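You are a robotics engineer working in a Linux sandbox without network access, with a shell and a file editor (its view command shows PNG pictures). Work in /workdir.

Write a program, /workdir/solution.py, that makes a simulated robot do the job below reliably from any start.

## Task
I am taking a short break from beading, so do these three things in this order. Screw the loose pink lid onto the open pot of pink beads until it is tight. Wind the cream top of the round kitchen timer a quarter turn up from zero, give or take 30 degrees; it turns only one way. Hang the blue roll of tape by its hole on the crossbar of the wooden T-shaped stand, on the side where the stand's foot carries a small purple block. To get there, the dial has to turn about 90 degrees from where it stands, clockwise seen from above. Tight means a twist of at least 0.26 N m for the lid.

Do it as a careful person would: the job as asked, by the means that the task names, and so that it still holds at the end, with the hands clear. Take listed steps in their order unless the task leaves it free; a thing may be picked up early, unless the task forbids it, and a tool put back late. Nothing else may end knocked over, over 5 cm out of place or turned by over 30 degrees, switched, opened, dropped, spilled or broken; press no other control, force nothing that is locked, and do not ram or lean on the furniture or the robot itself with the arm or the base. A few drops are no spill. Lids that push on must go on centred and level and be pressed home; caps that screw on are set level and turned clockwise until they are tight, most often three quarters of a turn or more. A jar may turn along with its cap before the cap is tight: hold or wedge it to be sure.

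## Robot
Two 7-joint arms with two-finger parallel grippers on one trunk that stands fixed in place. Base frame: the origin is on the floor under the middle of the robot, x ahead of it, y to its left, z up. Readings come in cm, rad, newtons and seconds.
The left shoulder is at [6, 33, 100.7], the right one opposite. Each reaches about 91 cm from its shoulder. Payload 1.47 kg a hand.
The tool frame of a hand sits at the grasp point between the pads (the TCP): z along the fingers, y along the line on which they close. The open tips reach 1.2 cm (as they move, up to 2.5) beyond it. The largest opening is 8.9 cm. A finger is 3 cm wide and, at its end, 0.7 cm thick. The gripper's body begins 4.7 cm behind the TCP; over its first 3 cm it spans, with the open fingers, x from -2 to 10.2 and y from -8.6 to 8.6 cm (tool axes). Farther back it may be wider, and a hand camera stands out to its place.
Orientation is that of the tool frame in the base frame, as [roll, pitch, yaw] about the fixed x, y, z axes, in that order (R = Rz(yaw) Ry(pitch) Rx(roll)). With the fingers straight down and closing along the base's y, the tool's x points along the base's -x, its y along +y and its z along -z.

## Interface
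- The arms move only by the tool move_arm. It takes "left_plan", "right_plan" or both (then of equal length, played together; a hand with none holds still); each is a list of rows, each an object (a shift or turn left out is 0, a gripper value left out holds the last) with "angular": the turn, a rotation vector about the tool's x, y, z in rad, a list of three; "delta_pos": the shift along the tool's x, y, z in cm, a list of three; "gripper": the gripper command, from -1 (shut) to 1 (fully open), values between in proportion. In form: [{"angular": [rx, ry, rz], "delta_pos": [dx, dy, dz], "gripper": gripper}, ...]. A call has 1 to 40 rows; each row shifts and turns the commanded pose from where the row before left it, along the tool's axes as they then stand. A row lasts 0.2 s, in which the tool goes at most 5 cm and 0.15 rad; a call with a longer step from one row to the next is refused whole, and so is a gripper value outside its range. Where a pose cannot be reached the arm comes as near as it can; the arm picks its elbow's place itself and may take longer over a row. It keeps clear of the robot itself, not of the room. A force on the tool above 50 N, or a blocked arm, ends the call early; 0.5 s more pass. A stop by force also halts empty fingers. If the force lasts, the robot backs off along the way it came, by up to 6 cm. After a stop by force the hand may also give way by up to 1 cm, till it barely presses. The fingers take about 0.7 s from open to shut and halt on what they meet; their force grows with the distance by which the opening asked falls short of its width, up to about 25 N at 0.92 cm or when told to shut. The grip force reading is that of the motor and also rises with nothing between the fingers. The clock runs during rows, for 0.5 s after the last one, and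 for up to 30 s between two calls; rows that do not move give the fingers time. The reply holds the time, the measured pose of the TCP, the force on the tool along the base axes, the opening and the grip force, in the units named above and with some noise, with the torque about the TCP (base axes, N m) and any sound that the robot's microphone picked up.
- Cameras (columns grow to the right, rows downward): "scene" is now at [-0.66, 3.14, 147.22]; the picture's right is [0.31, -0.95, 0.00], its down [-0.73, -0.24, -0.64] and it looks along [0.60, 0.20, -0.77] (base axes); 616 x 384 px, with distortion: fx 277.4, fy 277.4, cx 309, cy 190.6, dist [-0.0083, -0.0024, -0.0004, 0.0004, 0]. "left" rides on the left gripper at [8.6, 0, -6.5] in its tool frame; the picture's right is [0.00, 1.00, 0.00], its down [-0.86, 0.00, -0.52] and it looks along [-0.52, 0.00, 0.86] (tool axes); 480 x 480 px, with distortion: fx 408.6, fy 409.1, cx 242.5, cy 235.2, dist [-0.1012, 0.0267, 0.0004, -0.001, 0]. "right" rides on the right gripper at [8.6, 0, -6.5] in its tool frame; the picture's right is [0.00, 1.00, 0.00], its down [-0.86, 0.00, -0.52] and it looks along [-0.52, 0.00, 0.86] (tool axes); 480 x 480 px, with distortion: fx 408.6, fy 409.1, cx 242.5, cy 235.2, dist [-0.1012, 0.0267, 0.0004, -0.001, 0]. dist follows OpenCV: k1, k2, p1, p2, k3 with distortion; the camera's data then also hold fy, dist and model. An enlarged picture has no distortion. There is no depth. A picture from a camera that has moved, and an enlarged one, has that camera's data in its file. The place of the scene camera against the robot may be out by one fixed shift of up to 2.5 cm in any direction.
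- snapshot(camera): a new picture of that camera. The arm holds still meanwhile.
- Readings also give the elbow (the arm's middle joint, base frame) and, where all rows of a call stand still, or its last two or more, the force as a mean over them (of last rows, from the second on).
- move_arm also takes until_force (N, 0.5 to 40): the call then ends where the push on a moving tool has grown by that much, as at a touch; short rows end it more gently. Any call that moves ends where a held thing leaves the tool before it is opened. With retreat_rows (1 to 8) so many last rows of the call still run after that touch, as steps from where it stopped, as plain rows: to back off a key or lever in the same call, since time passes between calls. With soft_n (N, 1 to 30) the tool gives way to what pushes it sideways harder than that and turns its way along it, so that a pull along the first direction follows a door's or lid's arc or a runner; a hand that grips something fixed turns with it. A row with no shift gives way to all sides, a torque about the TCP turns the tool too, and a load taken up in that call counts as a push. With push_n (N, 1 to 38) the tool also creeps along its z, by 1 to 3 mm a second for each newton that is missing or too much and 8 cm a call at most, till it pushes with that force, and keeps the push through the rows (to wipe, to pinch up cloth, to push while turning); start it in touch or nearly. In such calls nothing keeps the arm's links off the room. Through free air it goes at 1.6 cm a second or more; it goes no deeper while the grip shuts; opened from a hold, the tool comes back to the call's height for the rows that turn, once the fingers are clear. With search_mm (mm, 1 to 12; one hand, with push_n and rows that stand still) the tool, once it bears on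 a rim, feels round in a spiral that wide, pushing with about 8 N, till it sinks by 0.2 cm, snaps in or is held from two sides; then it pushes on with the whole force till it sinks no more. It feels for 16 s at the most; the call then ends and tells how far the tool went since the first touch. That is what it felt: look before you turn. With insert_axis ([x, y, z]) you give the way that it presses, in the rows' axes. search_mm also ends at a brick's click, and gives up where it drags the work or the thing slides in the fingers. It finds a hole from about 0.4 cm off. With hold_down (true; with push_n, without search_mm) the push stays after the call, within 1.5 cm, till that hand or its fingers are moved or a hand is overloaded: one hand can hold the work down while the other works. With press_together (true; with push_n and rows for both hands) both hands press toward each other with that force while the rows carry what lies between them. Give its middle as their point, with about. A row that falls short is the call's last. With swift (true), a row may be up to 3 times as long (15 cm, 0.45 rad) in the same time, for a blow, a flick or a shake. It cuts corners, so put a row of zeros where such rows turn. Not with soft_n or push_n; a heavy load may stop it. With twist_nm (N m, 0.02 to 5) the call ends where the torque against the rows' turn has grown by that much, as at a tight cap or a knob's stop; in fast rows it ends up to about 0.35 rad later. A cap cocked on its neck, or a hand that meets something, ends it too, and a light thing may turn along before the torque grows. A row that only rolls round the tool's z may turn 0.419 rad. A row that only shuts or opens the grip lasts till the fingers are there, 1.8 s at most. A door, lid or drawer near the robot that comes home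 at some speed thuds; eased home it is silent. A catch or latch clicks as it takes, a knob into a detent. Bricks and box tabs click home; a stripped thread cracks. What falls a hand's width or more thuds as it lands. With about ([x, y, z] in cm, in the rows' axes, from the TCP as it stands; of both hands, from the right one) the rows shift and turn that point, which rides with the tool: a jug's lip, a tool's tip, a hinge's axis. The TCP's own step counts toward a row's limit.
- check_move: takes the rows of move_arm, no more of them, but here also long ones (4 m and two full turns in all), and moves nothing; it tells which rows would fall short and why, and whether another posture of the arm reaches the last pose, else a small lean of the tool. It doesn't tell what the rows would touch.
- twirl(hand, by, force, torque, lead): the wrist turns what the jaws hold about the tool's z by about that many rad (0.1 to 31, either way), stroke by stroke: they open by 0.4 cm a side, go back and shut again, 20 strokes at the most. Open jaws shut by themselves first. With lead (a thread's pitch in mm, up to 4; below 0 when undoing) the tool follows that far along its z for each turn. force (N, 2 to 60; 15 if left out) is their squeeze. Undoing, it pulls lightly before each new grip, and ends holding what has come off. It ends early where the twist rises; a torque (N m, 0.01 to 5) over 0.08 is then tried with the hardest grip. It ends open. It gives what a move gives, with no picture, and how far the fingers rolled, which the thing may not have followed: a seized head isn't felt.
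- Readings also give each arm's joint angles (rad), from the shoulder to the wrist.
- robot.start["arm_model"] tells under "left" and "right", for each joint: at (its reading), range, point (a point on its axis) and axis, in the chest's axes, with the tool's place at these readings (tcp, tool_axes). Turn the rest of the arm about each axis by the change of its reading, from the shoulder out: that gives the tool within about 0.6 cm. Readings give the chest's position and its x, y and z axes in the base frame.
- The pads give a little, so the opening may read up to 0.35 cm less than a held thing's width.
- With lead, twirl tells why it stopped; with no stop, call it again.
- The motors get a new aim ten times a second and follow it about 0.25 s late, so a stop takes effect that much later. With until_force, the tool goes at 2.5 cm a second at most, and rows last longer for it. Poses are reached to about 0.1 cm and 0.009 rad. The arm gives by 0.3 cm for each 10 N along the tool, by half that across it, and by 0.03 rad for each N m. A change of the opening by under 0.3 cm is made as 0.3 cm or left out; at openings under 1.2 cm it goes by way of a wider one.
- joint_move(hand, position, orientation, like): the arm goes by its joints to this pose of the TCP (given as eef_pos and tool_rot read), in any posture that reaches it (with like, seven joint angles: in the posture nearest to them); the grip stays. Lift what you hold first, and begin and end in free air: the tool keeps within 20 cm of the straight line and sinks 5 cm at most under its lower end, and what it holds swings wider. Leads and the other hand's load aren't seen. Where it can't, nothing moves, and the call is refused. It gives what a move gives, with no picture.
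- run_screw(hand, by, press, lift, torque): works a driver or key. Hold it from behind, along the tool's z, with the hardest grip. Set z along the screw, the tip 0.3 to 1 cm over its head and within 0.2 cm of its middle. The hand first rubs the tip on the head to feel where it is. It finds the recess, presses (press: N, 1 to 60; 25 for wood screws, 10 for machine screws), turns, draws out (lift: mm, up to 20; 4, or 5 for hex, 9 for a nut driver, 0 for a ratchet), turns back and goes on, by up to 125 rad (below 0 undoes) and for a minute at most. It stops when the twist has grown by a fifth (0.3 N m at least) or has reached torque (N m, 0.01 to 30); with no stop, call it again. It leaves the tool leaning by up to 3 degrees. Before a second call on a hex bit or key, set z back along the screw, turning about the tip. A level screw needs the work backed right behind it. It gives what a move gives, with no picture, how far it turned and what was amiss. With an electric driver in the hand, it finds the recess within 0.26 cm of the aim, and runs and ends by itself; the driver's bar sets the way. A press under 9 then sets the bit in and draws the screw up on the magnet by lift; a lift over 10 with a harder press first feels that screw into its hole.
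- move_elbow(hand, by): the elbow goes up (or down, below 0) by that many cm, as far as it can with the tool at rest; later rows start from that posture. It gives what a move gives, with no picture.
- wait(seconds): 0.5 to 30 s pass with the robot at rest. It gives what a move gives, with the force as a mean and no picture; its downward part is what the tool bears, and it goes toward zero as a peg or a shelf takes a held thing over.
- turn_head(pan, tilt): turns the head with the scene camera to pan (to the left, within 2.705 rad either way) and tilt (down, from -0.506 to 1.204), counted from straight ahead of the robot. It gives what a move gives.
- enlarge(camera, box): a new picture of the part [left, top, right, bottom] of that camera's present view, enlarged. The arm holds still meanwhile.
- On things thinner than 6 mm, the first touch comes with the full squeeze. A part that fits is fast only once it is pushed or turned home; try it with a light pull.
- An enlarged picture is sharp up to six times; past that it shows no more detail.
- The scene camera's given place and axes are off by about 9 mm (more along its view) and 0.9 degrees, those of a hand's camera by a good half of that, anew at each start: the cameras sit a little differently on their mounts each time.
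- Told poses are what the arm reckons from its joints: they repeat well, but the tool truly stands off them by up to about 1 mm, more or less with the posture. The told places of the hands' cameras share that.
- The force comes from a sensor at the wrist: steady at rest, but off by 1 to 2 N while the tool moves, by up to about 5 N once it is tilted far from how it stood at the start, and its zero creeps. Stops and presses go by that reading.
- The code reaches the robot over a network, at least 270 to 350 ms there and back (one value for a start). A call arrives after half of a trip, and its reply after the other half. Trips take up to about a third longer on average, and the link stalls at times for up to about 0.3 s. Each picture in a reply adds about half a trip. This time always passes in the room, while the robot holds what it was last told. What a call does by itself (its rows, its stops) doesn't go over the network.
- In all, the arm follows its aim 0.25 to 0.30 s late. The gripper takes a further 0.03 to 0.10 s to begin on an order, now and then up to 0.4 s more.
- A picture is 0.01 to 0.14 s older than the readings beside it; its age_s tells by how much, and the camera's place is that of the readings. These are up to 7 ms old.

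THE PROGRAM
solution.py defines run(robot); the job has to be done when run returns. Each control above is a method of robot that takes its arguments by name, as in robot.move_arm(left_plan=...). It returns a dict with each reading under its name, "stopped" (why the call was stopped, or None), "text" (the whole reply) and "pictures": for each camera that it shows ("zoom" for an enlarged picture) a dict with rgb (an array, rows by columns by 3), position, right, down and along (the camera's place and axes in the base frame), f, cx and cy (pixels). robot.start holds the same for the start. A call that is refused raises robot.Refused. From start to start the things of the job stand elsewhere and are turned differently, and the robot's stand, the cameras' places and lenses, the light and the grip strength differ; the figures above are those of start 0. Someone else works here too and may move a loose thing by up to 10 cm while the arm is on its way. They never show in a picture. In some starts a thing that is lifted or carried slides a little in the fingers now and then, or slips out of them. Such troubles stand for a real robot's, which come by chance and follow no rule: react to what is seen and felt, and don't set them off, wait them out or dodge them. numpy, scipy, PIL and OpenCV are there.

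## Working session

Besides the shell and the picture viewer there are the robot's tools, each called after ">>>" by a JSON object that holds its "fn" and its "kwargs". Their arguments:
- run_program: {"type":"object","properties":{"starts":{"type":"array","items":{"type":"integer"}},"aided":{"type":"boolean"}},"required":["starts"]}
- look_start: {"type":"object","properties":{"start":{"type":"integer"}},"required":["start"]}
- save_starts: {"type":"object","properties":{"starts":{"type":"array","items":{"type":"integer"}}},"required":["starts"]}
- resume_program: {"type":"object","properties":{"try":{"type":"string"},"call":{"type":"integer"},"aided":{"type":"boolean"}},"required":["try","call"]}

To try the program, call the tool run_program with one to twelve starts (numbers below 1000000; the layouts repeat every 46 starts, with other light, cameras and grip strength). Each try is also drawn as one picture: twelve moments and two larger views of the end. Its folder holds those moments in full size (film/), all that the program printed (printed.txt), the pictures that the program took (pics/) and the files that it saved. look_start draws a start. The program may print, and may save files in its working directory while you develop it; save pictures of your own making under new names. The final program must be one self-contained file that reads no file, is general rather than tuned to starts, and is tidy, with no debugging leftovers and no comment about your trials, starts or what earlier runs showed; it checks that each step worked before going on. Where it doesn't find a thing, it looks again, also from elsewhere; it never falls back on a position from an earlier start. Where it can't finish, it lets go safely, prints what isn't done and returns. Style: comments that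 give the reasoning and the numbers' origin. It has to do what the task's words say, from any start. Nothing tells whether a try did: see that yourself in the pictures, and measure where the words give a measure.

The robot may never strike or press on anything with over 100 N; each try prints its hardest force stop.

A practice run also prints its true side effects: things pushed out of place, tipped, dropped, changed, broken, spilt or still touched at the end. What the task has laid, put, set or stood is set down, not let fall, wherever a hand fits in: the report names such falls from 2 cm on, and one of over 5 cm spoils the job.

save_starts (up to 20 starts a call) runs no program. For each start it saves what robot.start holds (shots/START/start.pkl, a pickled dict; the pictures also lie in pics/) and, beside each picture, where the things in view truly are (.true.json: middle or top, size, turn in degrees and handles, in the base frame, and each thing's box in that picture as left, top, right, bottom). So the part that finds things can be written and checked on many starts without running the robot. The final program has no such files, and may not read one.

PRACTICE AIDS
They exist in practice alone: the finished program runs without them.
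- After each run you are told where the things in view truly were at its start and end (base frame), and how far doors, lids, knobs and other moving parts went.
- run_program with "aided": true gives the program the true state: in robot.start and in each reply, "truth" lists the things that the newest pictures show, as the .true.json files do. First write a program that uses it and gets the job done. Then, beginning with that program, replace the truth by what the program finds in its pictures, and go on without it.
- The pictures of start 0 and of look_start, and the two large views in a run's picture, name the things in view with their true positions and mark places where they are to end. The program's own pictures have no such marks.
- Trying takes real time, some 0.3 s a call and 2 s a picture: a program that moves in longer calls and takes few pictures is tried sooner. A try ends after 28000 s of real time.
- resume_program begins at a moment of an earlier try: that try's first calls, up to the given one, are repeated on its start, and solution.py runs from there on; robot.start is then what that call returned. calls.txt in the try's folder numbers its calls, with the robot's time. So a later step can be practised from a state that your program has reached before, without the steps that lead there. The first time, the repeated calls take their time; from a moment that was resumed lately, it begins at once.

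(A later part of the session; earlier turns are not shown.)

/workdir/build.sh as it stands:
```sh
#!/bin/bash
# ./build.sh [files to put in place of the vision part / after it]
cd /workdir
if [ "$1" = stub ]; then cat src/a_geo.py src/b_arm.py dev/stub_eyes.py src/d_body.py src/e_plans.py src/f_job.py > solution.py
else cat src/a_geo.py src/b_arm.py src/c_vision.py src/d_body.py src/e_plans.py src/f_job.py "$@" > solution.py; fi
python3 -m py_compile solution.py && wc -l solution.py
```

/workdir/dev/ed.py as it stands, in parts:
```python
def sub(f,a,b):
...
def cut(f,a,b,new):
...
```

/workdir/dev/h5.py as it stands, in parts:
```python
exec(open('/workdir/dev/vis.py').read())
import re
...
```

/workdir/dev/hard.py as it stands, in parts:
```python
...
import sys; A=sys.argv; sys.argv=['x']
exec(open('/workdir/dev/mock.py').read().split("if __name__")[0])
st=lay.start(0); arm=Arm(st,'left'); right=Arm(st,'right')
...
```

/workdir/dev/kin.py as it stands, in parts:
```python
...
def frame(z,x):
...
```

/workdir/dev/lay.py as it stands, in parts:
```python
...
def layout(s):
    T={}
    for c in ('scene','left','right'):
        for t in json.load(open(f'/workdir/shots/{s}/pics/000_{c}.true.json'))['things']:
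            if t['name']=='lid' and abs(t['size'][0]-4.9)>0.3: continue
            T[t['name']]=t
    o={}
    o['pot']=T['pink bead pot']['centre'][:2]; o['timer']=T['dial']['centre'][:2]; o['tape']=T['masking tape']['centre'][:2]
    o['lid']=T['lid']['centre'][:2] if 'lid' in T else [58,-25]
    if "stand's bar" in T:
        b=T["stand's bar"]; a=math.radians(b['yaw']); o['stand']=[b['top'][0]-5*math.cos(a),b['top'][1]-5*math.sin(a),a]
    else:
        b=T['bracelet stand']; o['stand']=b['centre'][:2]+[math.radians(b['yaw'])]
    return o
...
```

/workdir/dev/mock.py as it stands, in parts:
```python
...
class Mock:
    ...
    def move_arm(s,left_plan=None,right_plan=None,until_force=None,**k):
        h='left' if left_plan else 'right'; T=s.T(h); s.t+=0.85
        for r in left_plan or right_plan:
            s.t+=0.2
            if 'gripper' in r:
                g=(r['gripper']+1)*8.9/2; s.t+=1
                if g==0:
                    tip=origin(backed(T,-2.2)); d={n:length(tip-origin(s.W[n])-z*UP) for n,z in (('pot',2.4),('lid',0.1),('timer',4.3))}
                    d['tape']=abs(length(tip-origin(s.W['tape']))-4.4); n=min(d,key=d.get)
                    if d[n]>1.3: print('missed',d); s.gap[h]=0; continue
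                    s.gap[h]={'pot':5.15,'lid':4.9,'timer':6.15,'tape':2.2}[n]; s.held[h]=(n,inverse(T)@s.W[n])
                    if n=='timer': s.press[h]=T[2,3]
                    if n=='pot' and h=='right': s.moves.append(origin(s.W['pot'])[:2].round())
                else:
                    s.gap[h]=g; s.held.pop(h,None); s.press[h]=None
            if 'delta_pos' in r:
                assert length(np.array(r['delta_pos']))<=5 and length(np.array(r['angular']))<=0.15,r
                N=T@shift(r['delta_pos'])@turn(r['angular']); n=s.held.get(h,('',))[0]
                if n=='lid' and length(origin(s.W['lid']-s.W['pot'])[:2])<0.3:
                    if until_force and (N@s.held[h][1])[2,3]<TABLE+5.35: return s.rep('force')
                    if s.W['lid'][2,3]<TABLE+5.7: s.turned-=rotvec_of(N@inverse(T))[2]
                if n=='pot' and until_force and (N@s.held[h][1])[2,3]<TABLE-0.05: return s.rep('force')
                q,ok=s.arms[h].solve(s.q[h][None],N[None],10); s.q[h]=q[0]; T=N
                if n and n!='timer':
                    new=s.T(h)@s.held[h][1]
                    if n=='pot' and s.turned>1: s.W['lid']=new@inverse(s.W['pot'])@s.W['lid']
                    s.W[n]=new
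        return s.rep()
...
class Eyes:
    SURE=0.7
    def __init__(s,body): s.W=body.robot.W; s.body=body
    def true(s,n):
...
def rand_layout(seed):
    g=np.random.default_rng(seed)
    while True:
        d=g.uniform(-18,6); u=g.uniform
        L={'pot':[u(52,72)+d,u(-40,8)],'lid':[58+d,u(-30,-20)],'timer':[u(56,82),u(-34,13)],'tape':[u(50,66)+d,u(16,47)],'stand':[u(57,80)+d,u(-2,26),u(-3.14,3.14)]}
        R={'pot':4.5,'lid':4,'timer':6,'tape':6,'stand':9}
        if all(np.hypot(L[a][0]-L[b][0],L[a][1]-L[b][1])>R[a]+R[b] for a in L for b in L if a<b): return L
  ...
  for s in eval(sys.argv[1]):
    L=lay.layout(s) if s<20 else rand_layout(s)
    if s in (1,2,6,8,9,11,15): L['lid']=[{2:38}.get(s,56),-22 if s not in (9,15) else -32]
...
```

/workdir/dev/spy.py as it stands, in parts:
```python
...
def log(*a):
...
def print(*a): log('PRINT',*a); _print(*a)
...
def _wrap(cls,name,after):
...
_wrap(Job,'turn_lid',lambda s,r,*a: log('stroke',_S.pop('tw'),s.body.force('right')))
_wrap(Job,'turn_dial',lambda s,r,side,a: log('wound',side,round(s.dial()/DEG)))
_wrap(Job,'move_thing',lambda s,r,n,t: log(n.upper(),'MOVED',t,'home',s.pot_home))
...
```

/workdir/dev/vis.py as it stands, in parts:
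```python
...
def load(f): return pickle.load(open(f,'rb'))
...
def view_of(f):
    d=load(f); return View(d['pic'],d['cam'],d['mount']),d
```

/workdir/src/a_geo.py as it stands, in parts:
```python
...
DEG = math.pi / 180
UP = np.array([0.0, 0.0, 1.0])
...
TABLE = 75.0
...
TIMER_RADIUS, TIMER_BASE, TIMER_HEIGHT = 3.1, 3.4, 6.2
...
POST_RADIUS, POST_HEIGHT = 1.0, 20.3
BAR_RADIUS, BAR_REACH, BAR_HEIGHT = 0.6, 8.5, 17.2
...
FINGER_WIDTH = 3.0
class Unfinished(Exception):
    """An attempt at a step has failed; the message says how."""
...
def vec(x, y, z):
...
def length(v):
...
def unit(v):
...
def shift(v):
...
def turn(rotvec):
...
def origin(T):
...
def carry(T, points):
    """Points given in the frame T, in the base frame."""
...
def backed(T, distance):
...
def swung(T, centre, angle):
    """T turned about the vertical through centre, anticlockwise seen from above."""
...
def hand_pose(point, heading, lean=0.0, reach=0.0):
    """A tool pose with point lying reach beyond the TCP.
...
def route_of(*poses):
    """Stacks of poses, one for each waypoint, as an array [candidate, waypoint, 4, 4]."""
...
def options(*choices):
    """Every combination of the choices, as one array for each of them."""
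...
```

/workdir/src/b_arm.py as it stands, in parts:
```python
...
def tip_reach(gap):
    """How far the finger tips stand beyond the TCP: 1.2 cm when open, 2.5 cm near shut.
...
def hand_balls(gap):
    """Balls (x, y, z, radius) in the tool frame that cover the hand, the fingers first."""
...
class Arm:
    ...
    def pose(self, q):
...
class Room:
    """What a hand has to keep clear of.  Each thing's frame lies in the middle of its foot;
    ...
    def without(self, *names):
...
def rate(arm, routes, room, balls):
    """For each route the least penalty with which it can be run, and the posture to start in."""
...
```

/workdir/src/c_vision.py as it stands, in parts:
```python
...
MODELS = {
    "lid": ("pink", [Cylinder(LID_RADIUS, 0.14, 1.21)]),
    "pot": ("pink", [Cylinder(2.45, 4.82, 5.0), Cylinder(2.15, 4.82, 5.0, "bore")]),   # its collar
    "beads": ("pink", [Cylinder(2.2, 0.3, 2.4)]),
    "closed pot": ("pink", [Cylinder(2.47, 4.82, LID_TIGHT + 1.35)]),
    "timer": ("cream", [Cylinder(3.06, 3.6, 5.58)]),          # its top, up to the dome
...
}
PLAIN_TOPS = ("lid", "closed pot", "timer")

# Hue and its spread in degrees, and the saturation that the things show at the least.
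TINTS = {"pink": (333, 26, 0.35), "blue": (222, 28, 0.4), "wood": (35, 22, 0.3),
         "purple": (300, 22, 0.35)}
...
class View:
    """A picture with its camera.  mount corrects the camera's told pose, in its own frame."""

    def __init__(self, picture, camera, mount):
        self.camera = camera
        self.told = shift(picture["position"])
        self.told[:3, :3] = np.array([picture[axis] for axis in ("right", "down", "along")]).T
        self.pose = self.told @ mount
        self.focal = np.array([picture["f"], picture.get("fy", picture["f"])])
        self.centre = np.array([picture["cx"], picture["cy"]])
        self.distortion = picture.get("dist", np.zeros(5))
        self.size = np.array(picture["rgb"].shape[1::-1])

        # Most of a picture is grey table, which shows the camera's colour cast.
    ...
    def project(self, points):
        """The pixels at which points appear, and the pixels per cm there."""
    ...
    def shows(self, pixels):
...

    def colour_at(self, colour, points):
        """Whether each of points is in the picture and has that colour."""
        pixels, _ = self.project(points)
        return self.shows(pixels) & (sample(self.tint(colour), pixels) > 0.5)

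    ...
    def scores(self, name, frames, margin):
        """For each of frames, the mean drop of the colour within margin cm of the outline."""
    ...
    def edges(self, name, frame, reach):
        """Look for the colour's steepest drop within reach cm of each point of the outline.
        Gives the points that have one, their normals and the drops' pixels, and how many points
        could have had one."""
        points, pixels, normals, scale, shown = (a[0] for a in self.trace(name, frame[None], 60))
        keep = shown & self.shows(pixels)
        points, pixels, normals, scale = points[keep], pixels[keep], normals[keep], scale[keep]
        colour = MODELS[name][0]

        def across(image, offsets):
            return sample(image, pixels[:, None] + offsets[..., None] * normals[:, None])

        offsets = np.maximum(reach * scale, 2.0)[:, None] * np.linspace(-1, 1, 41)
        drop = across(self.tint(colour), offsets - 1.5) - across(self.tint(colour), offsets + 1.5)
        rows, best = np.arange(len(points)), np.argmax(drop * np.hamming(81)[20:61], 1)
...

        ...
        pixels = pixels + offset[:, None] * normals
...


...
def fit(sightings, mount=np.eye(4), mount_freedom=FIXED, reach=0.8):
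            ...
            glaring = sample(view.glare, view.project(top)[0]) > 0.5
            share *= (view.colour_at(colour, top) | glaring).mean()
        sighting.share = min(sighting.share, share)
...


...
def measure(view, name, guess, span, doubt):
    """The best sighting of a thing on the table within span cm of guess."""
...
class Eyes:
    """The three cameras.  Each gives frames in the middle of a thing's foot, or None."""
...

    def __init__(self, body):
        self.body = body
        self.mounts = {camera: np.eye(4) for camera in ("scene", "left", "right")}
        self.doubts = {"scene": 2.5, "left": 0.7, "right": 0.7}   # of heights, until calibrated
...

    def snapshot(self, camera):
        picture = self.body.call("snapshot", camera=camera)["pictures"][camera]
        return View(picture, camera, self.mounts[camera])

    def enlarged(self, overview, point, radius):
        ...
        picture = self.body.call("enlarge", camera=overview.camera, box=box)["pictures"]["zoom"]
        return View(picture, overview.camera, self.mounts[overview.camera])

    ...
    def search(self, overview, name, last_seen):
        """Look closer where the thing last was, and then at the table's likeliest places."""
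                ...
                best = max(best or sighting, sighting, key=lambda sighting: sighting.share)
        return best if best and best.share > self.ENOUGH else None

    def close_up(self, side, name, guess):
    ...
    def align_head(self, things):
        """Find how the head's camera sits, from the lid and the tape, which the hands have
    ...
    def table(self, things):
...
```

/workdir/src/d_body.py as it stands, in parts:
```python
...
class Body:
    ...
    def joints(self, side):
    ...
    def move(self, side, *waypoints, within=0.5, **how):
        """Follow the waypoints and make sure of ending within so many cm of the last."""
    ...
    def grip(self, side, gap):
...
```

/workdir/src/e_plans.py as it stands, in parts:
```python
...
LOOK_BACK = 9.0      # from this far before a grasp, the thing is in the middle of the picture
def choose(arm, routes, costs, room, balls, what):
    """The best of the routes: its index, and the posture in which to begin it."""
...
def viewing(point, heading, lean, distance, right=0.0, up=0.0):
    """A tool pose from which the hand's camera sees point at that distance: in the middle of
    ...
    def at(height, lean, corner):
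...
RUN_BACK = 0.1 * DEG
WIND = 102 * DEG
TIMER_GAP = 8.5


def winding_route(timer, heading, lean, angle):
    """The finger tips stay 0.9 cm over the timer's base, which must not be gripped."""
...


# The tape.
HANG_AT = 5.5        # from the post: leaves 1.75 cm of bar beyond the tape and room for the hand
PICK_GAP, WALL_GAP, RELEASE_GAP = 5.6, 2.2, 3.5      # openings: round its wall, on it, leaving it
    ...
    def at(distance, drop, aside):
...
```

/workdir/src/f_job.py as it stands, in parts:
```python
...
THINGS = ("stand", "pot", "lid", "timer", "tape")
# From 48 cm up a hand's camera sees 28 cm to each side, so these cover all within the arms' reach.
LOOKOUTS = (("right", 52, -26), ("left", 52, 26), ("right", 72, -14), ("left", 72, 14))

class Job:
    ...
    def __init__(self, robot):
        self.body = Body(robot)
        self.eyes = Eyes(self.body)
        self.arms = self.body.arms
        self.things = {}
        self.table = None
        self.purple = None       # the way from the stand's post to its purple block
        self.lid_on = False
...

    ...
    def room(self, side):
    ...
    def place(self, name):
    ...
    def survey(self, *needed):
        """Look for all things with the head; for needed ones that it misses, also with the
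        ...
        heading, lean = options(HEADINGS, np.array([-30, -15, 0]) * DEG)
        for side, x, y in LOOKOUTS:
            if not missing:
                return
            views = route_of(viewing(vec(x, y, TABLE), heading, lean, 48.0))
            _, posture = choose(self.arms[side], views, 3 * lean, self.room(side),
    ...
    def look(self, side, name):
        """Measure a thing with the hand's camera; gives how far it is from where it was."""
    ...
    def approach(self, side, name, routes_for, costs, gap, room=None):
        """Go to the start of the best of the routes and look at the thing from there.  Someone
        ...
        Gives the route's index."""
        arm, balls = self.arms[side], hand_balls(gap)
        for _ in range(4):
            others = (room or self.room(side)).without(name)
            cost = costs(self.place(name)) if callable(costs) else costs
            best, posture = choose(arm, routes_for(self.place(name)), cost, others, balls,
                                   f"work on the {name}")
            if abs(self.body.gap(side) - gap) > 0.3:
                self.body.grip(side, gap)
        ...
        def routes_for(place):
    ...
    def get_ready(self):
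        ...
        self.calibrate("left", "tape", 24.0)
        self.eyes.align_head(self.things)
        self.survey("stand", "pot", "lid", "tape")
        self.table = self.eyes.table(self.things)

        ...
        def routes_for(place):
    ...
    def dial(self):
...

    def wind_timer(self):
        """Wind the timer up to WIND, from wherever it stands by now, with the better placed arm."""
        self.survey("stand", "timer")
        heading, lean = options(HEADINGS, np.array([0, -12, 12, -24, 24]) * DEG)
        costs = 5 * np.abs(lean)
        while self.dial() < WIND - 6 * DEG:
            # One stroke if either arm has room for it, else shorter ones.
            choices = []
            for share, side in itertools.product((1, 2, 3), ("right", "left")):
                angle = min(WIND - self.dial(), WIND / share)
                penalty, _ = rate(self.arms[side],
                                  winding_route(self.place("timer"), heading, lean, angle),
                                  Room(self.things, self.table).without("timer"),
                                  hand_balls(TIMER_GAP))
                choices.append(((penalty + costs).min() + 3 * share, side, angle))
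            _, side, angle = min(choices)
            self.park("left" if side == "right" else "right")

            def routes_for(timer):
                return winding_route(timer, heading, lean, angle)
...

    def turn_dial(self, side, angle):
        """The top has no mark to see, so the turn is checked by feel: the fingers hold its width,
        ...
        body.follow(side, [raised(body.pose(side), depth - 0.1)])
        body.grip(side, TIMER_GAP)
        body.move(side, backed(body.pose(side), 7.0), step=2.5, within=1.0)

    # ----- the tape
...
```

```bash
cd /workdir; cat > dev/stat_see.py <<'E'
import re,glob,sys,collections,numpy as np
D=collections.defaultdict(list); M=collections.Counter()
for f in glob.glob('/workdir/runs/0[2-9]*/log.txt'):
    if int(f.split('/')[3][:3])<int(sys.argv[1]): continue
    for l in open(f):
        m=re.search(r'see (\d+) (\w+) (\w+) ([\d.]+) \[\s*(\S+)\s+(\S+?)\s*\] moved (\S+)',l)
        if not m: continue
        n,cam,name,sh,ex,ey,mv=m.groups(); e=np.hypot(float(ex),float(ey))
        D[name,'scene' if cam=='scene' else 'hand',e<4.5].append((float(sh),f.split('/')[3],n))
        if cam!='scene' and e<1 and float(mv)>4.5 and float(sh)>0.6: M[name]+=1
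for k in sorted(D):
    v=sorted(D[k]); s=np.array([x[0] for x in v])
    print(k,len(s),np.percentile(s,[0,1,5,25,50,95,99,100]).round(2),v[:3] if k[2] else v[-3:])
print(M)
E
python3 dev/stat_see.py 26
```

```text
('closed_pot', 'hand', np.False_) 16 [0.02 0.02 0.02 0.04 0.1  0.32 0.32 0.32] [(0.14, '030_start79', '122'), (0.32, '030_start53', '330'), (0.32, '030_start53', '331')]
('closed_pot', 'hand', np.True_) 426 [0.03 0.36 0.54 0.94 0.99 1.   1.   1.  ] [(0.03, '030_start79', '123'), (0.22, '030_start104', '80'), (0.27, '030_start53', '85')]
('closed_pot', 'scene', np.False_) 2 [0.33 0.33 0.33 0.34 0.34 0.36 0.36 0.36] [(0.33, '030_start99', '91'), (0.36, '030_start104', '86')]
('closed_pot', 'scene', np.True_) 217 [0.21 0.28 0.43 0.88 1.   1.   1.   1.  ] [(0.21, '030_start99', '92'), (0.27, '030_start99', '90'), (0.28, '030_start104', '87')]
('lid', 'hand', np.False_) 2 [1. 1. 1. 1. 1. 1. 1. 1.] [(1.0, '032_start53', '131'), (1.0, '036_start3', '17')]
('lid', 'hand', np.True_) 229 [0.97 1.   1.   1.   1.   1.   1.   1.  ] [(0.97, '032_start104', '109'), (0.98, '032_start53', '111'), (1.0, '026_start107', '15')]
('lid', 'scene', np.False_) 93 [0.43 0.43 0.47 1.   1.   1.   1.   1.  ] [(1.0, '040_start36', '12'), (1.0, '040_start39', '11'), (1.0, '040_start42', '10')]
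('lid', 'scene', np.True_) 307 [0.46 0.46 1.   1.   1.   1.   1.   1.  ] [(0.46, '030_start79', '202'), (0.46, '030_start79', '230'), (0.46, '030_start79', '258')]
('pot', 'hand', np.False_) 19 [0.   0.   0.   0.   0.   0.54 0.54 0.54] [(0.54, '036_start100', '15'), (0.54, '036_start59', '15'), (0.54, '036_start76', '16')]
('pot', 'hand', np.True_) 271 [0.16 0.16 0.25 0.94 0.97 1.   1.   1.  ] [(0.16, '030_start79', '130'), (0.16, '030_start79', '158'), (0.16, '030_start79', '186')]
('pot', 'scene', np.False_) 77 [0.24 0.25 0.27 0.31 0.35 0.41 0.44 0.46] [(0.44, '028_start22', '13'), (0.44, '033_start22', '13'), (0.46, '029_start49', '10')]
('pot', 'scene', np.True_) 332 [0.27 0.27 0.31 0.9  0.94 0.99 1.   1.  ] [(0.27, '030_start53', '305'), (0.27, '030_start53', '344'), (0.27, '030_start53', '387')]
('stand', 'hand', np.False_) 48 [0.06 0.06 0.07 0.12 0.16 0.38 0.48 0.54] [(0.4, '034_start146', '20'), (0.41, '035_start146', '21'), (0.54, '034_start146', '21')]
('stand', 'hand', np.True_) 121 [0.23 0.3  0.58 0.65 0.74 0.85 0.87 0.88] [(0.23, '036_start76', '56'), (0.29, '035_start146', '18'), (0.35, '036_start76', '32')]
('stand', 'scene', np.False_) 40 [0.08 0.08 0.1  0.23 0.25 0.37 0.38 0.38] [(0.37, '035_start100', '195'), (0.38, '035_start122', '51'), (0.38, '035_start146', '186')]
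('stand', 'scene', np.True_) 692 [0.19 0.28 0.63 0.72 0.79 0.89 0.91 0.91] [(0.19, '028_start28', '171'), (0.25, '033_start17', '109'), (0.26, '034_start164', '11')]
('tape', 'hand', np.False_) 220 [0.   0.   0.   0.05 0.08 0.13 0.24 0.28] [(0.24, '036_start59', '24'), (0.27, '033_start6', '172'), (0.28, '033_start6', '390')]
('tape', 'hand', np.True_) 265 [0.66 0.7  0.74 0.86 0.91 1.   1.   1.  ] [(0.66, '028_start23', '198'), (0.66, '028_start29', '229'), (0.68, '033_start10', '110')]
('tape', 'scene', np.False_) 16 [0.05 0.05 0.06 0.07 0.08 0.14 0.23 0.25] [(0.1, '028_start29', '344'), (0.1, '028_start29', '347'), (0.25, '033_start6', '93')]
('tape', 'scene', np.True_) 621 [0.64 0.64 0.65 0.77 0.85 0.98 1.   1.  ] [(0.64, '033_start25', '104'), (0.64, '033_start25', '122'), (0.64, '033_start25', '136')]
('timer', 'hand', np.False_) 245 [0.   0.   0.   0.   0.25 0.42 0.47 0.5 ] [(0.47, '040_start39', '347'), (0.48, '040_start36', '276'), (0.5, '040_start42', '309')]
('timer', 'hand', np.True_) 84 [0.   0.   0.65 0.96 1.   1.   1.   1.  ] [(0.0, '040_start42', '239'), (0.0, '040_start42', '276'), (0.0, '040_start42', '404')]
('timer', 'scene', np.False_) 99 [0.26 0.26 0.26 0.29 0.33 0.38 0.61 0.61] [(0.6, '029_start60', '54'), (0.61, '029_start60', '12'), (0.61, '029_start60', '55')]
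('timer', 'scene', np.True_) 486 [0.26 0.27 0.37 0.93 0.96 1.   1.   1.  ] [(0.26, '040_start36', '152'), (0.26, '040_start36', '236'), (0.26, '040_start36', '298')]
Counter({'tape': 8, 'stand': 1, 'lid': 1})
```

```bash
cd /workdir; grep "timer" runs/029_start60/log.txt | head -20 | cut -c1-100; cat dev/ed.py; grep -h "moved" runs/03[3-7]*/log.txt | awk '$7+0==$7 || 1' | python3 -c "
import sys,re,collections
c=collections.Counter()
for l in sys.stdin:
    m=re.search(r'see (\d+) (\w+) (\w+) ([\d.]+) \[\s*(\S+)\s+(\S+?)\s*\] moved (\S+)',l)
    if m and float(m[4])>0.6 and float(m[7])>3 and abs(float(m[5]))<0.6 and abs(float(m[6]))<0.6: c[m[2],m[3]]+=1
print(c)"
```

```text
  15   see 12 scene timer 0.61 [4.33 3.67] moved 3.0 
  15   see 13 scene timer 0.35 [ -0.56 -62.17] moved 4.0 
  15   see 15 scene timer 0.33 [ -5.45 -48.42] moved 5.2 
  15   see 16 scene timer 0.27 [ 8.54 53.08] moved 1.9 
  77   see 54 scene timer 0.60 [4.56 3.72] moved 0.2 
  77   see 55 scene timer 0.61 [4.45 3.7 ] moved 3.1 
  77   see 56 scene timer 0.33 [ -0.31 -62.29] moved 4.3 
  77   see 58 scene timer 0.33 [ -5.35 -48.48] moved 5.1 
 137   see 100 scene timer 0.56 [0.12 0.14] moved 5.6 
 137   see 101 scene timer 0.56 [0.13 0.15] moved 0.3 
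 137   see 102 scene timer 0.29 [ -3.58 -64.57] moved 0.3 
 137   see 103 scene timer 0.31 [ -3.89 -51.35] moved 3.6 
 137 == find the things True {'pink bead pot': -41.0, 'kitchen timer': 71.0} 0.0
 137   see 115 scene timer 0.56 [0.12 0.15] moved 0.0 
 137   see 116 scene timer 0.56 [0.12 0.15] moved 0.3 
 137   see 117 scene timer 0.27 [ -3.49 -62.5 ] moved 2.4 
 137   see 118 scene timer 0.31 [ -3.88 -51.34] moved 3.6 
 286 == screw the lid tight True {'pink bead pot': -45.0, 'kitchen timer': 71.0} 0.0
 286 == put the pot back True {'pink bead pot': -45.0, 'kitchen timer': 71.0} 0.0
 294   see 190 scene timer 0.56 [0.11 0.15] moved 0.0 
def sub(f,a,b):
    f='/workdir/src/'+f if '/' not in f else f
    s=open(f).read(); assert s.count(a)==1,(f,a,s.count(a)); open(f,'w').write(s.replace(a,b))
def cut(f,a,b,new):
    f='/workdir/src/'+f if '/' not in f else f
    s=open(f).read(); i=s.index(a); j=s.index(b,i); open(f,'w').write(s[:i]+new+s[j:])
Counter({('scene', 'stand'): 28, ('scene', 'tape'): 10, ('left', 'tape'): 2, ('scene', 'pot'): 2, ('scene', 'timer'): 2, ('right', 'lid'): 1})
```

```bash
cd /workdir; cp -r src /tmp/src_v1; python3 - <<'E'
import sys; sys.path.insert(0,'dev')
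from ed import *
f='c_vision.py'
sub(f,'''    """A picture with its camera.  mount corrects the camera's told pose, in its own frame."""

    def __init__(self, picture, camera, mount):
        self.camera = camera
''','''    """A picture with its camera.  mount corrects the camera's told pose, in its own frame, and
    things holds what is known to stand on the table."""

    def __init__(self, picture, camera, mount, things):
        self.camera, self.things = camera, things
''')
sub(f,'''    def colour_at(self, colour, points):''','''    def behind_stand(self, points):
        """Whether the post or the bar, with 0.4 cm for blur and doubt, hides each of points."""
        eye, hidden = origin(self.pose), np.zeros(points.shape[:-1], bool)
        sight = unit(points - eye)
        for ends, radius in RODS if "stand" in self.things else ():
            start, end = carry(self.things["stand"], ends) - eye
            aside, along = np.cross(sight, start), np.cross(sight, end - start)
            part = np.clip(-(aside * along).sum(-1) / (length(along) ** 2 + 1e-9), 0, 1)[..., None]
            hidden |= ((length(aside + part * along) < radius + 0.4)
                       & (length(start + part * (end - start)) < length(points - eye)))
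        return hidden

    def colour_at(self, colour, points):''')
sub(f,'''        keep = shown & self.shows(pixels)
        points, pixels, normals, scale = points[keep], pixels[keep], normals[keep], scale[keep]
        colour = MODELS[name][0]
''','''        keep, colour = shown & self.shows(pixels), MODELS[name][0]
        if colour != "wood":
            keep &= ~self.behind_stand(carry(frame, points))
        points, pixels, normals, scale = points[keep], pixels[keep], normals[keep], scale[keep]
''')
sub(f,'''share *= (view.colour_at(colour, top) | glaring).mean()''','''share *= (view.colour_at(colour, top) | glaring | view.behind_stand(top)).mean()''')
sub(f,'''    def __init__(self, body):
        self.body = body
        self.mounts''','''    def __init__(self, body, things):
        self.body, self.things = body, things
        self.mounts''')
sub(f,'View(picture, camera, self.mounts[camera])','View(picture, camera, self.mounts[camera], self.things)')
sub(f,'View(picture, overview.camera, self.mounts[overview.camera])','View(picture, overview.camera, self.mounts[overview.camera], self.things)')
sub(f,'''        return best if best and best.share > self.ENOUGH else None
''','''        # Cream is told by its brightness alone, so labels and glare fit the timer by up to a half.
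        return best if best and best.share > (0.58 if name == "timer" else self.ENOUGH) else None
''')
sub(f,'''PLAIN_TOPS = ("lid", "closed pot", "timer")
''','''PLAIN_TOPS = ("lid", "closed pot", "timer")
RODS = ((vec(0, 0, (0, POST_HEIGHT)), POST_RADIUS),       # the stand's: their ends and radii
        (vec((-BAR_REACH, BAR_REACH), 0, BAR_HEIGHT), BAR_RADIUS))
''')
sub('f_job.py','''        self.eyes = Eyes(self.body)
        self.arms = self.body.arms
        self.things = {}
''','''        self.arms = self.body.arms
        self.things = {}
        self.eyes = Eyes(self.body, self.things)
''')
sub('dev/vis.py',"View(d['pic'],d['cam'],d['mount']),d","View(d['pic'],d['cam'],d['mount'],{}),d")
sub('dev/mock.py',"def __init__(s,body): s.W","def __init__(s,body,things): s.W")
E
cat > /tmp/t2.py <<'E'
exec(open('/workdir/dev/vis.py').read())
import re
for run in ('040_start36','040_start42','040_start39','029_start60'):
    L=[l for l in open(f'/workdir/runs/{run}/log.txt') if ' see ' in l and ' timer ' in l]
    done=0
    for l in L:
        m=re.search(r'see (\d+) (\w+) (\w+) ([\d.]+) \[\s*(\S+)\s+(\S+?)\s*\]',l)
        if np.hypot(float(m[5]),float(m[6]))>1 or float(m[4])>0.9: continue
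        v,d=view_of(f'/workdir/runs/{run}/p{int(m[1]):03d}_{m[2]}.pkl'); T=true(d['truth'],'timer')
        a=measure(v,'timer',T,3.6,0.3); v.things['stand']=true(d['truth'],'stand'); b=measure(v,'timer',T,3.6,0.3)
        print(run,m[1],m[2],'%.2f %.2f'%(a.share,b.share),origin(b.frame-T)[:2]); done+=1
        if done>5: break
    # ranking in overviews
    for f in sorted(glob.glob(f'/workdir/runs/{run}/p*_scene.pkl')):
        d=load(f)
        if abs(d['pic']['f']-277)>40 or np.allclose(d['mount'],I): continue
        v,d=view_of(f); v.things['stand']=true(d['truth'],'stand'); T=true(d['truth'],'timer')
        places = shift(vec(*options(np.arange(20, 98), np.arange(-66, 67)), TABLE)); places = places[v.shows(v.project(origin(places))[0])]
        sc=v.scores('timer',places,0.7); out=[]
        for k in range(8):
            g=places[np.argmax(sc)]; out.append('%.2f%s'%(sc.max(),'*' if length(origin(g-T))<4 else '')); sc[length(origin(places)-origin(g))<5]=-1
        print(f[-14:],out); done+=1
        if done>8: break
E
python3 /tmp/t2.py
```

```text
040_start36 15 scene 0.21 0.18 [3.74 0.02]
040_start36 58 scene 0.26 0.53 [0.14 0.15]
040_start36 75 scene 0.27 0.53 [0.14 0.15]
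040_start36 152 scene 0.26 0.53 [0.14 0.14]
040_start36 178 scene 0.27 0.53 [0.15 0.15]
040_start36 203 scene 0.28 0.55 [0.12 0.13]
p052_scene.pkl ['0.76', '0.66', '0.62*', '0.57', '0.52', '0.51', '0.46', '0.46']
p064_scene.pkl ['0.75', '0.66', '0.62*', '0.57', '0.51', '0.51', '0.46', '0.46']
p069_scene.pkl ['0.75', '0.66', '0.62*', '0.57', '0.51', '0.51', '0.46', '0.46']
040_start42 158 scene 0.32 0.55 [ 0.22 -0.05]
040_start42 215 scene 0.33 0.55 [ 0.23 -0.04]
040_start42 252 scene 0.31 0.55 [ 0.21 -0.07]
040_start42 276 right 0.00 0.00 [ 0.02 -0.18]
040_start42 289 scene 0.33 0.55 [ 0.23 -0.04]
040_start42 345 scene 0.31 0.53 [ 0.22 -0.06]
p050_scene.pkl ['0.76', '0.68', '0.65', '0.63', '0.51', '0.50', '0.46', '0.45']
p060_scene.pkl ['0.75', '0.68', '0.66', '0.63', '0.51', '0.50', '0.47', '0.46']
p065_scene.pkl ['0.76', '0.69', '0.65', '0.63', '0.57', '0.51', '0.50', '0.48']
040_start39 12 scene 0.30 0.40 [2.47 1.2 ]
040_start39 55 scene 0.41 0.88 [-0.04  0.13]
040_start39 57 scene 0.42 0.88 [-0.04  0.13]
040_start39 70 scene 0.42 0.88 [-0.04  0.13]
040_start39 72 scene 0.41 0.88 [-0.05  0.13]
040_start39 165 scene 0.42 0.88 [-0.04  0.12]
p051_scene.pkl ['0.76', '0.76*', '0.65', '0.64', '0.60', '0.58', '0.55', '0.53']
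p061_scene.pkl ['0.76', '0.74*', '0.65', '0.64', '0.60', '0.55', '0.55', '0.54']
p066_scene.pkl ['0.76', '0.75*', '0.67', '0.63', '0.61', '0.57', '0.56', '0.55']
029_start60 100 scene 0.56 0.65 [0.05 0.18]
029_start60 101 scene 0.56 0.65 [0.06 0.18]
029_start60 115 scene 0.56 0.63 [0.05 0.18]
029_start60 116 scene 0.56 0.65 [0.05 0.18]
029_start60 190 scene 0.56 0.63 [0.05 0.18]
029_start60 191 scene 0.56 0.65 [0.05 0.18]
p096_scene.pkl ['0.82*', '0.77', '0.62', '0.56', '0.55', '0.53', '0.52', '0.50']
p106_scene.pkl ['0.83*', '0.77', '0.61', '0.56', '0.55', '0.54', '0.54', '0.50']
p111_scene.pkl ['0.82*', '0.77', '0.61', '0.56', '0.55', '0.54', '0.53', '0.51']
```

```bash
cd /workdir; python3 - <<'E'
import sys; sys.path.insert(0,'dev')
from ed import *
cut('e_plans.py','def winding_route(','# The tape.\n','''# Far out, the arm reaches it only with the hand leaning back, and in a narrow range of headings.
WINDING_WAYS = options(np.arange(0, 360, 7.5) * DEG, np.arange(-72, 25, 12) * DEG)
WINDING_COSTS = 4 * np.abs(WINDING_WAYS[1])


def winding_route(timer, angle):
    """The pads hold the top 1.4 cm behind their tips.  The base must not be gripped, so the tips
    stay 0.9 cm over it, and their lower corners, where the hand leans, half of that."""
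    heading, lean = WINDING_WAYS
    tips = TIMER_BASE + np.maximum(0.9, 0.45 + FINGER_WIDTH / 2 * np.abs(np.sin(lean)))
    held, reach = timer + vec(0, 0, tips + 1.4 * np.cos(lean)), tip_reach(2 * TIMER_RADIUS) - 1.4
    turns = [hand_pose(held, heading - angle * k / 4, lean, reach) for k in range(5)]
    return route_of(backed(turns[0], LOOK_BACK), *turns)


def plan_winding(arms, timer, angle, room):
    """The better placed arm, and the stroke in which it can turn the top: all of the angle at
    once if there is room, else a part.  A further stroke costs as much as 1.2 cm less room."""
    least, plan = np.inf, None
    for strokes, side in itertools.product((1, 2, 3, 4, 6, 8), arms):
        if 1.5 * strokes < least:
            routes = winding_route(timer, angle / strokes)
            penalty, _ = rate(arms[side], routes, room, hand_balls(TIMER_GAP))
            cost = (penalty + WINDING_COSTS).min() + 1.5 * strokes
            if cost < least:
                least, plan = cost, (side, angle / strokes)
    if plan is None:
        raise Unfinished("found no way to work on the timer")
    return plan


''')
sub('e_plans.py','TIMER_GAP = 8.5\n\n\n# Far','TIMER_GAP = 8.5\n# Far')
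f='f_job.py'
cut(f,'    def wind_timer(self):','    def turn_dial(','''    def wind_timer(self):
        """Wind the timer up to WIND, from wherever it stands by now."""
        body = self.body
        self.survey("stand", "timer")
        side, stroke = plan_winding(self.arms, self.place("timer"), WIND - self.dial(),
                                    Room(self.things, self.table).without("timer"))
        best = self.approach(side, "timer", lambda timer: winding_route(timer, stroke),
                             WINDING_COSTS, TIMER_GAP)
        timer = self.place("timer")
        above, first, *_ = winding_route(timer, stroke)[best]
        body.reach(side, first)
        while self.dial() < WIND - 6 * DEG:
            angle = min(stroke, WIND - self.dial())
            self.turn_dial(side, angle)
            body.reach(side, *(swung(first, timer, -angle * k / 8) for k in range(7, -1, -1)))
        body.move(side, above, step=2.5)
        self.look(side, "timer")

''')
sub(f,'''        body.grip(side, TIMER_GAP)
        body.move(side, backed(body.pose(side), 7.0), step=2.5, within=1.0)
''','''        body.grip(side, TIMER_GAP)
''')
sub(f,'''        arm, balls = self.arms[side], hand_balls(gap)
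        for _ in range(4):
            others = (room or self.room(side)).without(name)
            cost = costs(self.place(name)) if callable(costs) else costs
            best, posture = choose(arm, routes_for(self.place(name)), cost, others, balls,
                                   f"work on the {name}")
''','''        arm, balls, too_tight = self.arms[side], hand_balls(gap), 0.0
        for _ in range(4):
            others, routes = (room or self.room(side)).without(name), routes_for(self.place(name))
            cost = too_tight + (costs(self.place(name)) if callable(costs) else costs)
            best, posture = choose(arm, routes, cost, others, balls, f"work on the {name}")
''')
sub(f,'''                return best
        raise Unfinished(f"the {name} does not stay in its place")
''','''                return best
            if moved < 1.0:
                too_tight = too_tight + 5.0 * (np.arange(len(routes)) == best)
        raise Unfinished(f"the {name} does not stay in its place")
''')
sub(f,'''        self.eyes.align_head(self.things)
        self.survey("stand", "pot", "lid", "tape")
''','''        self.eyes.align_head(self.things)
        self.survey(*THINGS)
''')
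sub(f,'''        for side, x, y in LOOKOUTS:
            if not missing:
                return
''','''        last_seen = [self.place(name)[:2] for name in missing if name in self.things]
        for side, x, y in sorted(LOOKOUTS, key=lambda spot: sum(map(length, np.subtract(last_seen, spot[1:])))):
            if not missing:
                return
''')
E
sed -n '/def survey/,/def look/p' src/f_job.py
```

```text
    def survey(self, *needed):
        """Look for all things with the head; for needed ones that it misses, also with the
        hands' cameras from high over the table."""
        self.park("left", "right")
        overview = self.eyes.snapshot("scene")
        missing = [name for name in THINGS if not self.find(overview, name) and name in needed]
        # At a lean of -30 degrees, the hand's camera looks straight down.
        heading, lean = options(HEADINGS, np.array([-30, -15, 0]) * DEG)
        last_seen = [self.place(name)[:2] for name in missing if name in self.things]
        for side, x, y in sorted(LOOKOUTS, key=lambda spot: sum(map(length, np.subtract(last_seen, spot[1:])))):
            if not missing:
                return
            views = route_of(viewing(vec(x, y, TABLE), heading, lean, 48.0))
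            _, posture = choose(self.arms[side], views, 3 * lean, self.room(side),
                                hand_balls(FULL_GAP), "look from above")
            self.body.travel(side, posture, self.room(side))
            overview = self.eyes.snapshot(side)
            missing = [name for name in missing if not self.find(overview, name)]
            self.park(side)
        if missing:
            raise Unfinished(f"can't find the {missing[0]}")

    def look(self, side, name):
```

```bash
cd /workdir; python3 - <<'E'
import sys; sys.path.insert(0,'dev')
from ed import *
f='f_job.py'
sub(f,'''LOOKOUTS = (("right", 52, -26), ("left", 52, 26), ("right", 72, -14), ("left", 72, 14))''',
'''LOOKOUTS = (("right", vec(52, -26, TABLE)), ("left", vec(52, 26, TABLE)),
            ("right", vec(72, -14, TABLE)), ("left", vec(72, 14, TABLE)))''')
cut(f,'''        last_seen = [self.place(name)[:2]''','''            _, posture = choose(self.arms[side], views''','''        last_seen = [self.place(name) for name in missing if name in self.things]
        for side, spot in sorted(LOOKOUTS, key=lambda at: sum(length(at[1] - p) for p in last_seen)):
            if not missing:
                return
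            views = route_of(viewing(spot, heading, lean, 48.0))
''')
sub(f,'''        body = self.body
        self.survey("stand", "timer")
''','''        body = self.body
        if self.dial() > WOUND:
            return
        self.survey("stand", "timer")
''')
sub(f,'while self.dial() < WIND - 6 * DEG:','while self.dial() < WOUND:')
sub('e_plans.py','WIND = 102 * DEG\n','WIND, WOUND = 102 * DEG, 96 * DEG        # aimed at, and near enough to that\n')
sub('dev/mock.py',"d['tape']=abs","d['timer']=length(tip-origin(s.W['timer'])-4.8*UP)-0.6; d['tape']=abs")
sub('dev/lay.py',"    if \"stand's bar\" in T:","    if s==27: o['stand']=[75,15,1.0]\n    elif \"stand's bar\" in T:")
sub('dev/mock.py',"L=lay.layout(s) if s<20 else rand_layout(s)","L=lay.layout(s) if s<46 else rand_layout(s)")
sub('dev/mock.py',"'timer':[u(56,82),u(-34,13)]","'timer':[u(54,82),u(-34,13)] if seed%2 else [u(78,86)+d*0.8,u(8,20)]")
sub('dev/mock.py',"'stand':[u(57,80)+d,u(-2,26),u(-3.14,3.14)]}","'stand':[u(57,80)+d,u(-5,28),u(-3.14,3.14)]}")
E
cat > dev/tim2.py <<'E'
exec(open('/workdir/dev/tim.py').read().split("if __name__")[0])
for s in range(46):
    Ly=lay.layout(s); t,sd=Ly['timer'],Ly['stand']
    th={k:shift([*Ly[k][:2],TABLE]) for k in ('pot','tape','stand')}; th['stand']=th['stand']@turn([0,0,sd[2]]); room=Room(th)
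    t0=time.time()
    try: side,a=plan_winding(arms,vec(*t,TABLE),WIND,room)
    except Unfinished: print(s,'NONE'); continue
    p,_=rate(arms[side],winding_route(vec(*t,TABLE),a),room,hand_balls(TIMER_GAP)); b=np.argmin(p+WINDING_COSTS)
    if a<WIND or abs(WINDING_WAYS[1][b])>0.3 or p[b]>1: print(s,t,side,round(a/DEG),'heading %.0f lean %.0f pen %.1f'%(WINDING_WAYS[0][b]/DEG,WINDING_WAYS[1][b]/DEG,p[b]),'%.1fs'%(time.time()-t0))
E
python3 dev/tim2.py
```

```text
13 [81.9, -33.8] right 102 heading 52 lean -24 pen 0.1 2.3s
29 [50.8, 5.1] left 51 heading 292 lean 12 pen 0.2 2.3s
34 [79.0, 15.6] left 34 heading 338 lean -12 pen 1.5 2.8s
36 [87.2, 11.4] left 13 heading 315 lean -60 pen 4.4 3.8s
39 [81.8, 15.2] left 34 heading 322 lean -36 pen 3.2 3.4s
41 [77.5, -5.3] right 102 heading 75 lean -24 pen 0.6 1.8s
42 [86.3, 18.8] left 26 heading 322 lean -72 pen 4.1 3.9s
```

```bash
cd /workdir; python3 - <<'E'
import sys; sys.path.insert(0,'dev')
from ed import *
sub('dev/spy.py',"_wrap(Job,'turn_dial',lambda s,r,side,a: log('wound',side,round(s.dial()/DEG)))","_wrap(Job,'turn_dial',lambda s,r,side,a: log('wound',side,round(s.dial()/DEG),'stroke %.0f'%(a/DEG),'lean %.0f'%(np.arccos(-s.body.pose(side)[2,2])/DEG),s.body.joints(side)))")
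E
./build.sh dev/spy.py; cat dev/sum.sh
```

```text
2135 solution.py
#!/bin/bash
# short digest of runs: dev/sum.sh 028
for d in /workdir/runs/$1_start*; do
echo "$(basename $d): srch $(grep -c SEARCH $d/log.txt) potmv $(grep -c 'POT MOVED' $d/log.txt) tw $(grep stroke $d/log.txt | tail -1 | sed -E 's/.*stroke \[([^],]*),.* ([^ ]*)\] \[.*/\1..\2/') held $(grep 'held' $d/log.txt | grep -v stop | awk '{printf "%s:%s ",$4,$5}') hang $(grep hangs $d/log.txt | tail -1 | cut -c16-) low $(grep -E 'see [0-9]+ (left|right)' $d/log.txt | awk '$6<0.7{printf "%s:%s ",$5,$6}') $(grep -E 'WRONG' $d/log.txt)"
done
```

>>> {"fn": "run_program", "kwargs": {"starts": [36,42,39,34], "aided": true}}

```text
start 36: the program ran to its end; ended at 461 s after 306 calls; force stops 0; side effects: none; picture: runs/043_start36/film.png
truly, at the start (base frame, cm): pink bead pot middle [54.2, -5.9, 78.0], turned 168.0 degrees; dial middle [87.2, 11.4, 79.8], turned to 0.0 degrees (shut 0.0, open 355.0); masking tape middle [71.5, 31.3, 76.2], turned -40.0 degrees; stand's bar top [71.6, 11.8, 92.8], turned 108.0 degrees; lid middle [63.0, -25.0, 75.6], turned -90.0 degrees
truly, at the end (base frame, cm): pink bead pot middle [54.7, -5.8, 78.0], turned 151.0 degrees; dial middle [87.5, 11.2, 79.8], turned to 94.8 degrees (shut 0.0, open 355.0); masking tape middle [71.4, 12.6, 89.0], turned -144.0 degrees; stand's bar top [71.6, 11.9, 92.8], turned 109.0 degrees
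truly, parts that move: dial turns from 0 (shut) to 355 (open) degrees: 0 at the start, 0 to 103.1 on the way, 94.8 at the end; tool drawer slides from 0 (shut) to 280 (open) mm: 0 at the start, 0 to 0 on the way, 0 at the end; band drawer slides from 0 (shut) to 280 (open) mm: 0 at the start, 0 to 0 on the way, 0 at the end; kitchen scale tare button slides from 0 (shut) to 2 (open) mm: -0 at the start, -0 to -0 on the way, -0 at the end
The lid is tight: it bore 0.46 N m.
All is done.

start 42: the program ran to its end; ended at 521 s after 327 calls; force stops 0; side effects: none; picture: runs/043_start42/film.png
truly, at the start (base frame, cm): pink bead pot middle [75.3, -25.8, 78.0], turned 108.0 degrees; dial middle [86.3, 18.8, 79.8], turned to 0.0 degrees (shut 0.0, open 355.0); masking tape middle [59.8, 42.5, 76.2], turned 8.0 degrees; stand's bar top [70.4, 17.8, 92.8], turned 55.0 degrees; bracelet stand middle [67.5, 13.7, 85.1], turned 55.0 degrees; loom base middle [67.8, 17.0, 76.8], turned 55.0 degrees
truly, at the end (base frame, cm): pink bead pot middle [75.8, -26.1, 78.0], turned 99.0 degrees; dial middle [86.6, 18.9, 79.8], turned to 79.7 degrees (shut 0.0, open 355.0); masking tape middle [70.7, 18.3, 89.0], turned -21.0 degrees; stand's bar top [70.4, 17.8, 92.8], turned 55.0 degrees
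truly, parts that move: dial turns from 0 (shut) to 355 (open) degrees: 0 at the start, 0 to 92.9 on the way, 79.7 at the end; tool drawer slides from 0 (shut) to 280 (open) mm: 0 at the start, 0 to 0 on the way, 0 at the end; band drawer slides from 0 (shut) to 280 (open) mm: 0 at the start, 0 to 0 on the way, 0 at the end; kitchen scale tare button slides from 0 (shut) to 2 (open) mm: -0 at the start, -0 to -0 on the way, -0 at the end
The lid is tight: it bore 0.47 N m.
While trying to hang up the tape: it slipped from the fingers.
All is done.

start 39: the program ran to its end; ended at 427 s after 245 calls; force stops 0; side effects: none; picture: runs/043_start39/film.png
truly, at the start (base frame, cm): pink bead pot middle [65.0, -38.6, 78.0], turned -60.0 degrees; dial middle [81.8, 15.2, 79.8], turned to 0.0 degrees (shut 0.0, open 355.0); masking tape middle [59.6, 36.4, 76.2], turned 118.0 degrees; stand's bar top [65.8, 14.3, 92.8], turned 96.0 degrees; lid middle [58.0, -25.0, 75.6], turned -90.0 degrees; bracelet stand middle [66.3, 9.3, 85.1], turned 96.0 degrees; loom base middle [64.3, 11.9, 76.8], turned 96.0 degrees; loose blue loom band middle [74.4, -17.2, 75.1]; loose blue loom band middle [74.9, -21.0, 75.1]
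truly, at the end (base frame, cm): pink bead pot middle [65.5, -38.4, 78.0], turned -70.0 degrees; dial middle [81.7, 15.0, 79.8], turned to 87.9 degrees (shut 0.0, open 355.0); masking tape middle [65.7, 14.9, 89.0], turned 43.0 degrees; stand's bar top [65.8, 14.3, 92.8], turned 96.0 degrees
truly, parts that move: dial turns from 0 (shut) to 355 (open) degrees: 0 at the start, 0 to 95.6 on the way, 87.9 at the end; tool drawer slides from 0 (shut) to 280 (open) mm: 0 at the start, 0 to 0 on the way, 0 at the end; kitchen scale tare button slides from 0 (shut) to 2 (open) mm: -0 at the start, -0 to -0 on the way, -0 at the end; band drawer slides from 0 (shut) to 280 (open) mm: 0 at the start, 0 to 0 on the way, 0 at the end
The lid is tight: it bore 0.41 N m.
All is done.

start 34: the program ran to its end; ended at 407 s after 240 calls; force stops 0; side effects: none; picture: runs/043_start34/film.png
truly, at the start (base frame, cm): pink bead pot middle [62.7, -3.8, 78.0], turned 150.0 degrees; dial middle [79.0, 15.6, 79.8], turned to 0.0 degrees (shut 0.0, open 355.0); masking tape middle [55.9, 37.0, 76.2], turned 31.0 degrees; stand's bar top [66.6, 13.1, 92.8], turned 7.0 degrees; bracelet stand middle [61.6, 12.5, 85.1], turned 7.0 degrees; loom base middle [64.2, 14.5, 76.8], turned 7.0 degrees; lid middle [58.0, -20.0, 75.6], turned -90.0 degrees
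truly, at the end (base frame, cm): pink bead pot middle [62.7, -3.7, 78.0], turned 135.0 degrees; dial middle [79.1, 15.2, 79.8], turned to 92.2 degrees (shut 0.0, open 355.0); masking tape middle [67.0, 13.3, 89.1], turned 70.0 degrees; stand's bar top [66.6, 13.2, 92.8], turned 8.0 degrees
truly, parts that move: dial turns from 0 (shut) to 355 (open) degrees: 0 at the start, 0 to 99 on the way, 92.2 at the end; tool drawer slides from 0 (shut) to 280 (open) mm: 0 at the start, 0 to 0 on the way, 0 at the end; band drawer slides from 0 (shut) to 280 (open) mm: 0 at the start, 0 to 0 on the way, 0 at the end; kitchen scale tare button slides from 0 (shut) to 2 (open) mm: -0 at the start, -0 to -0 on the way, -0 at the end
The lid is tight: it bore 0.48 N m.
All is done.
```

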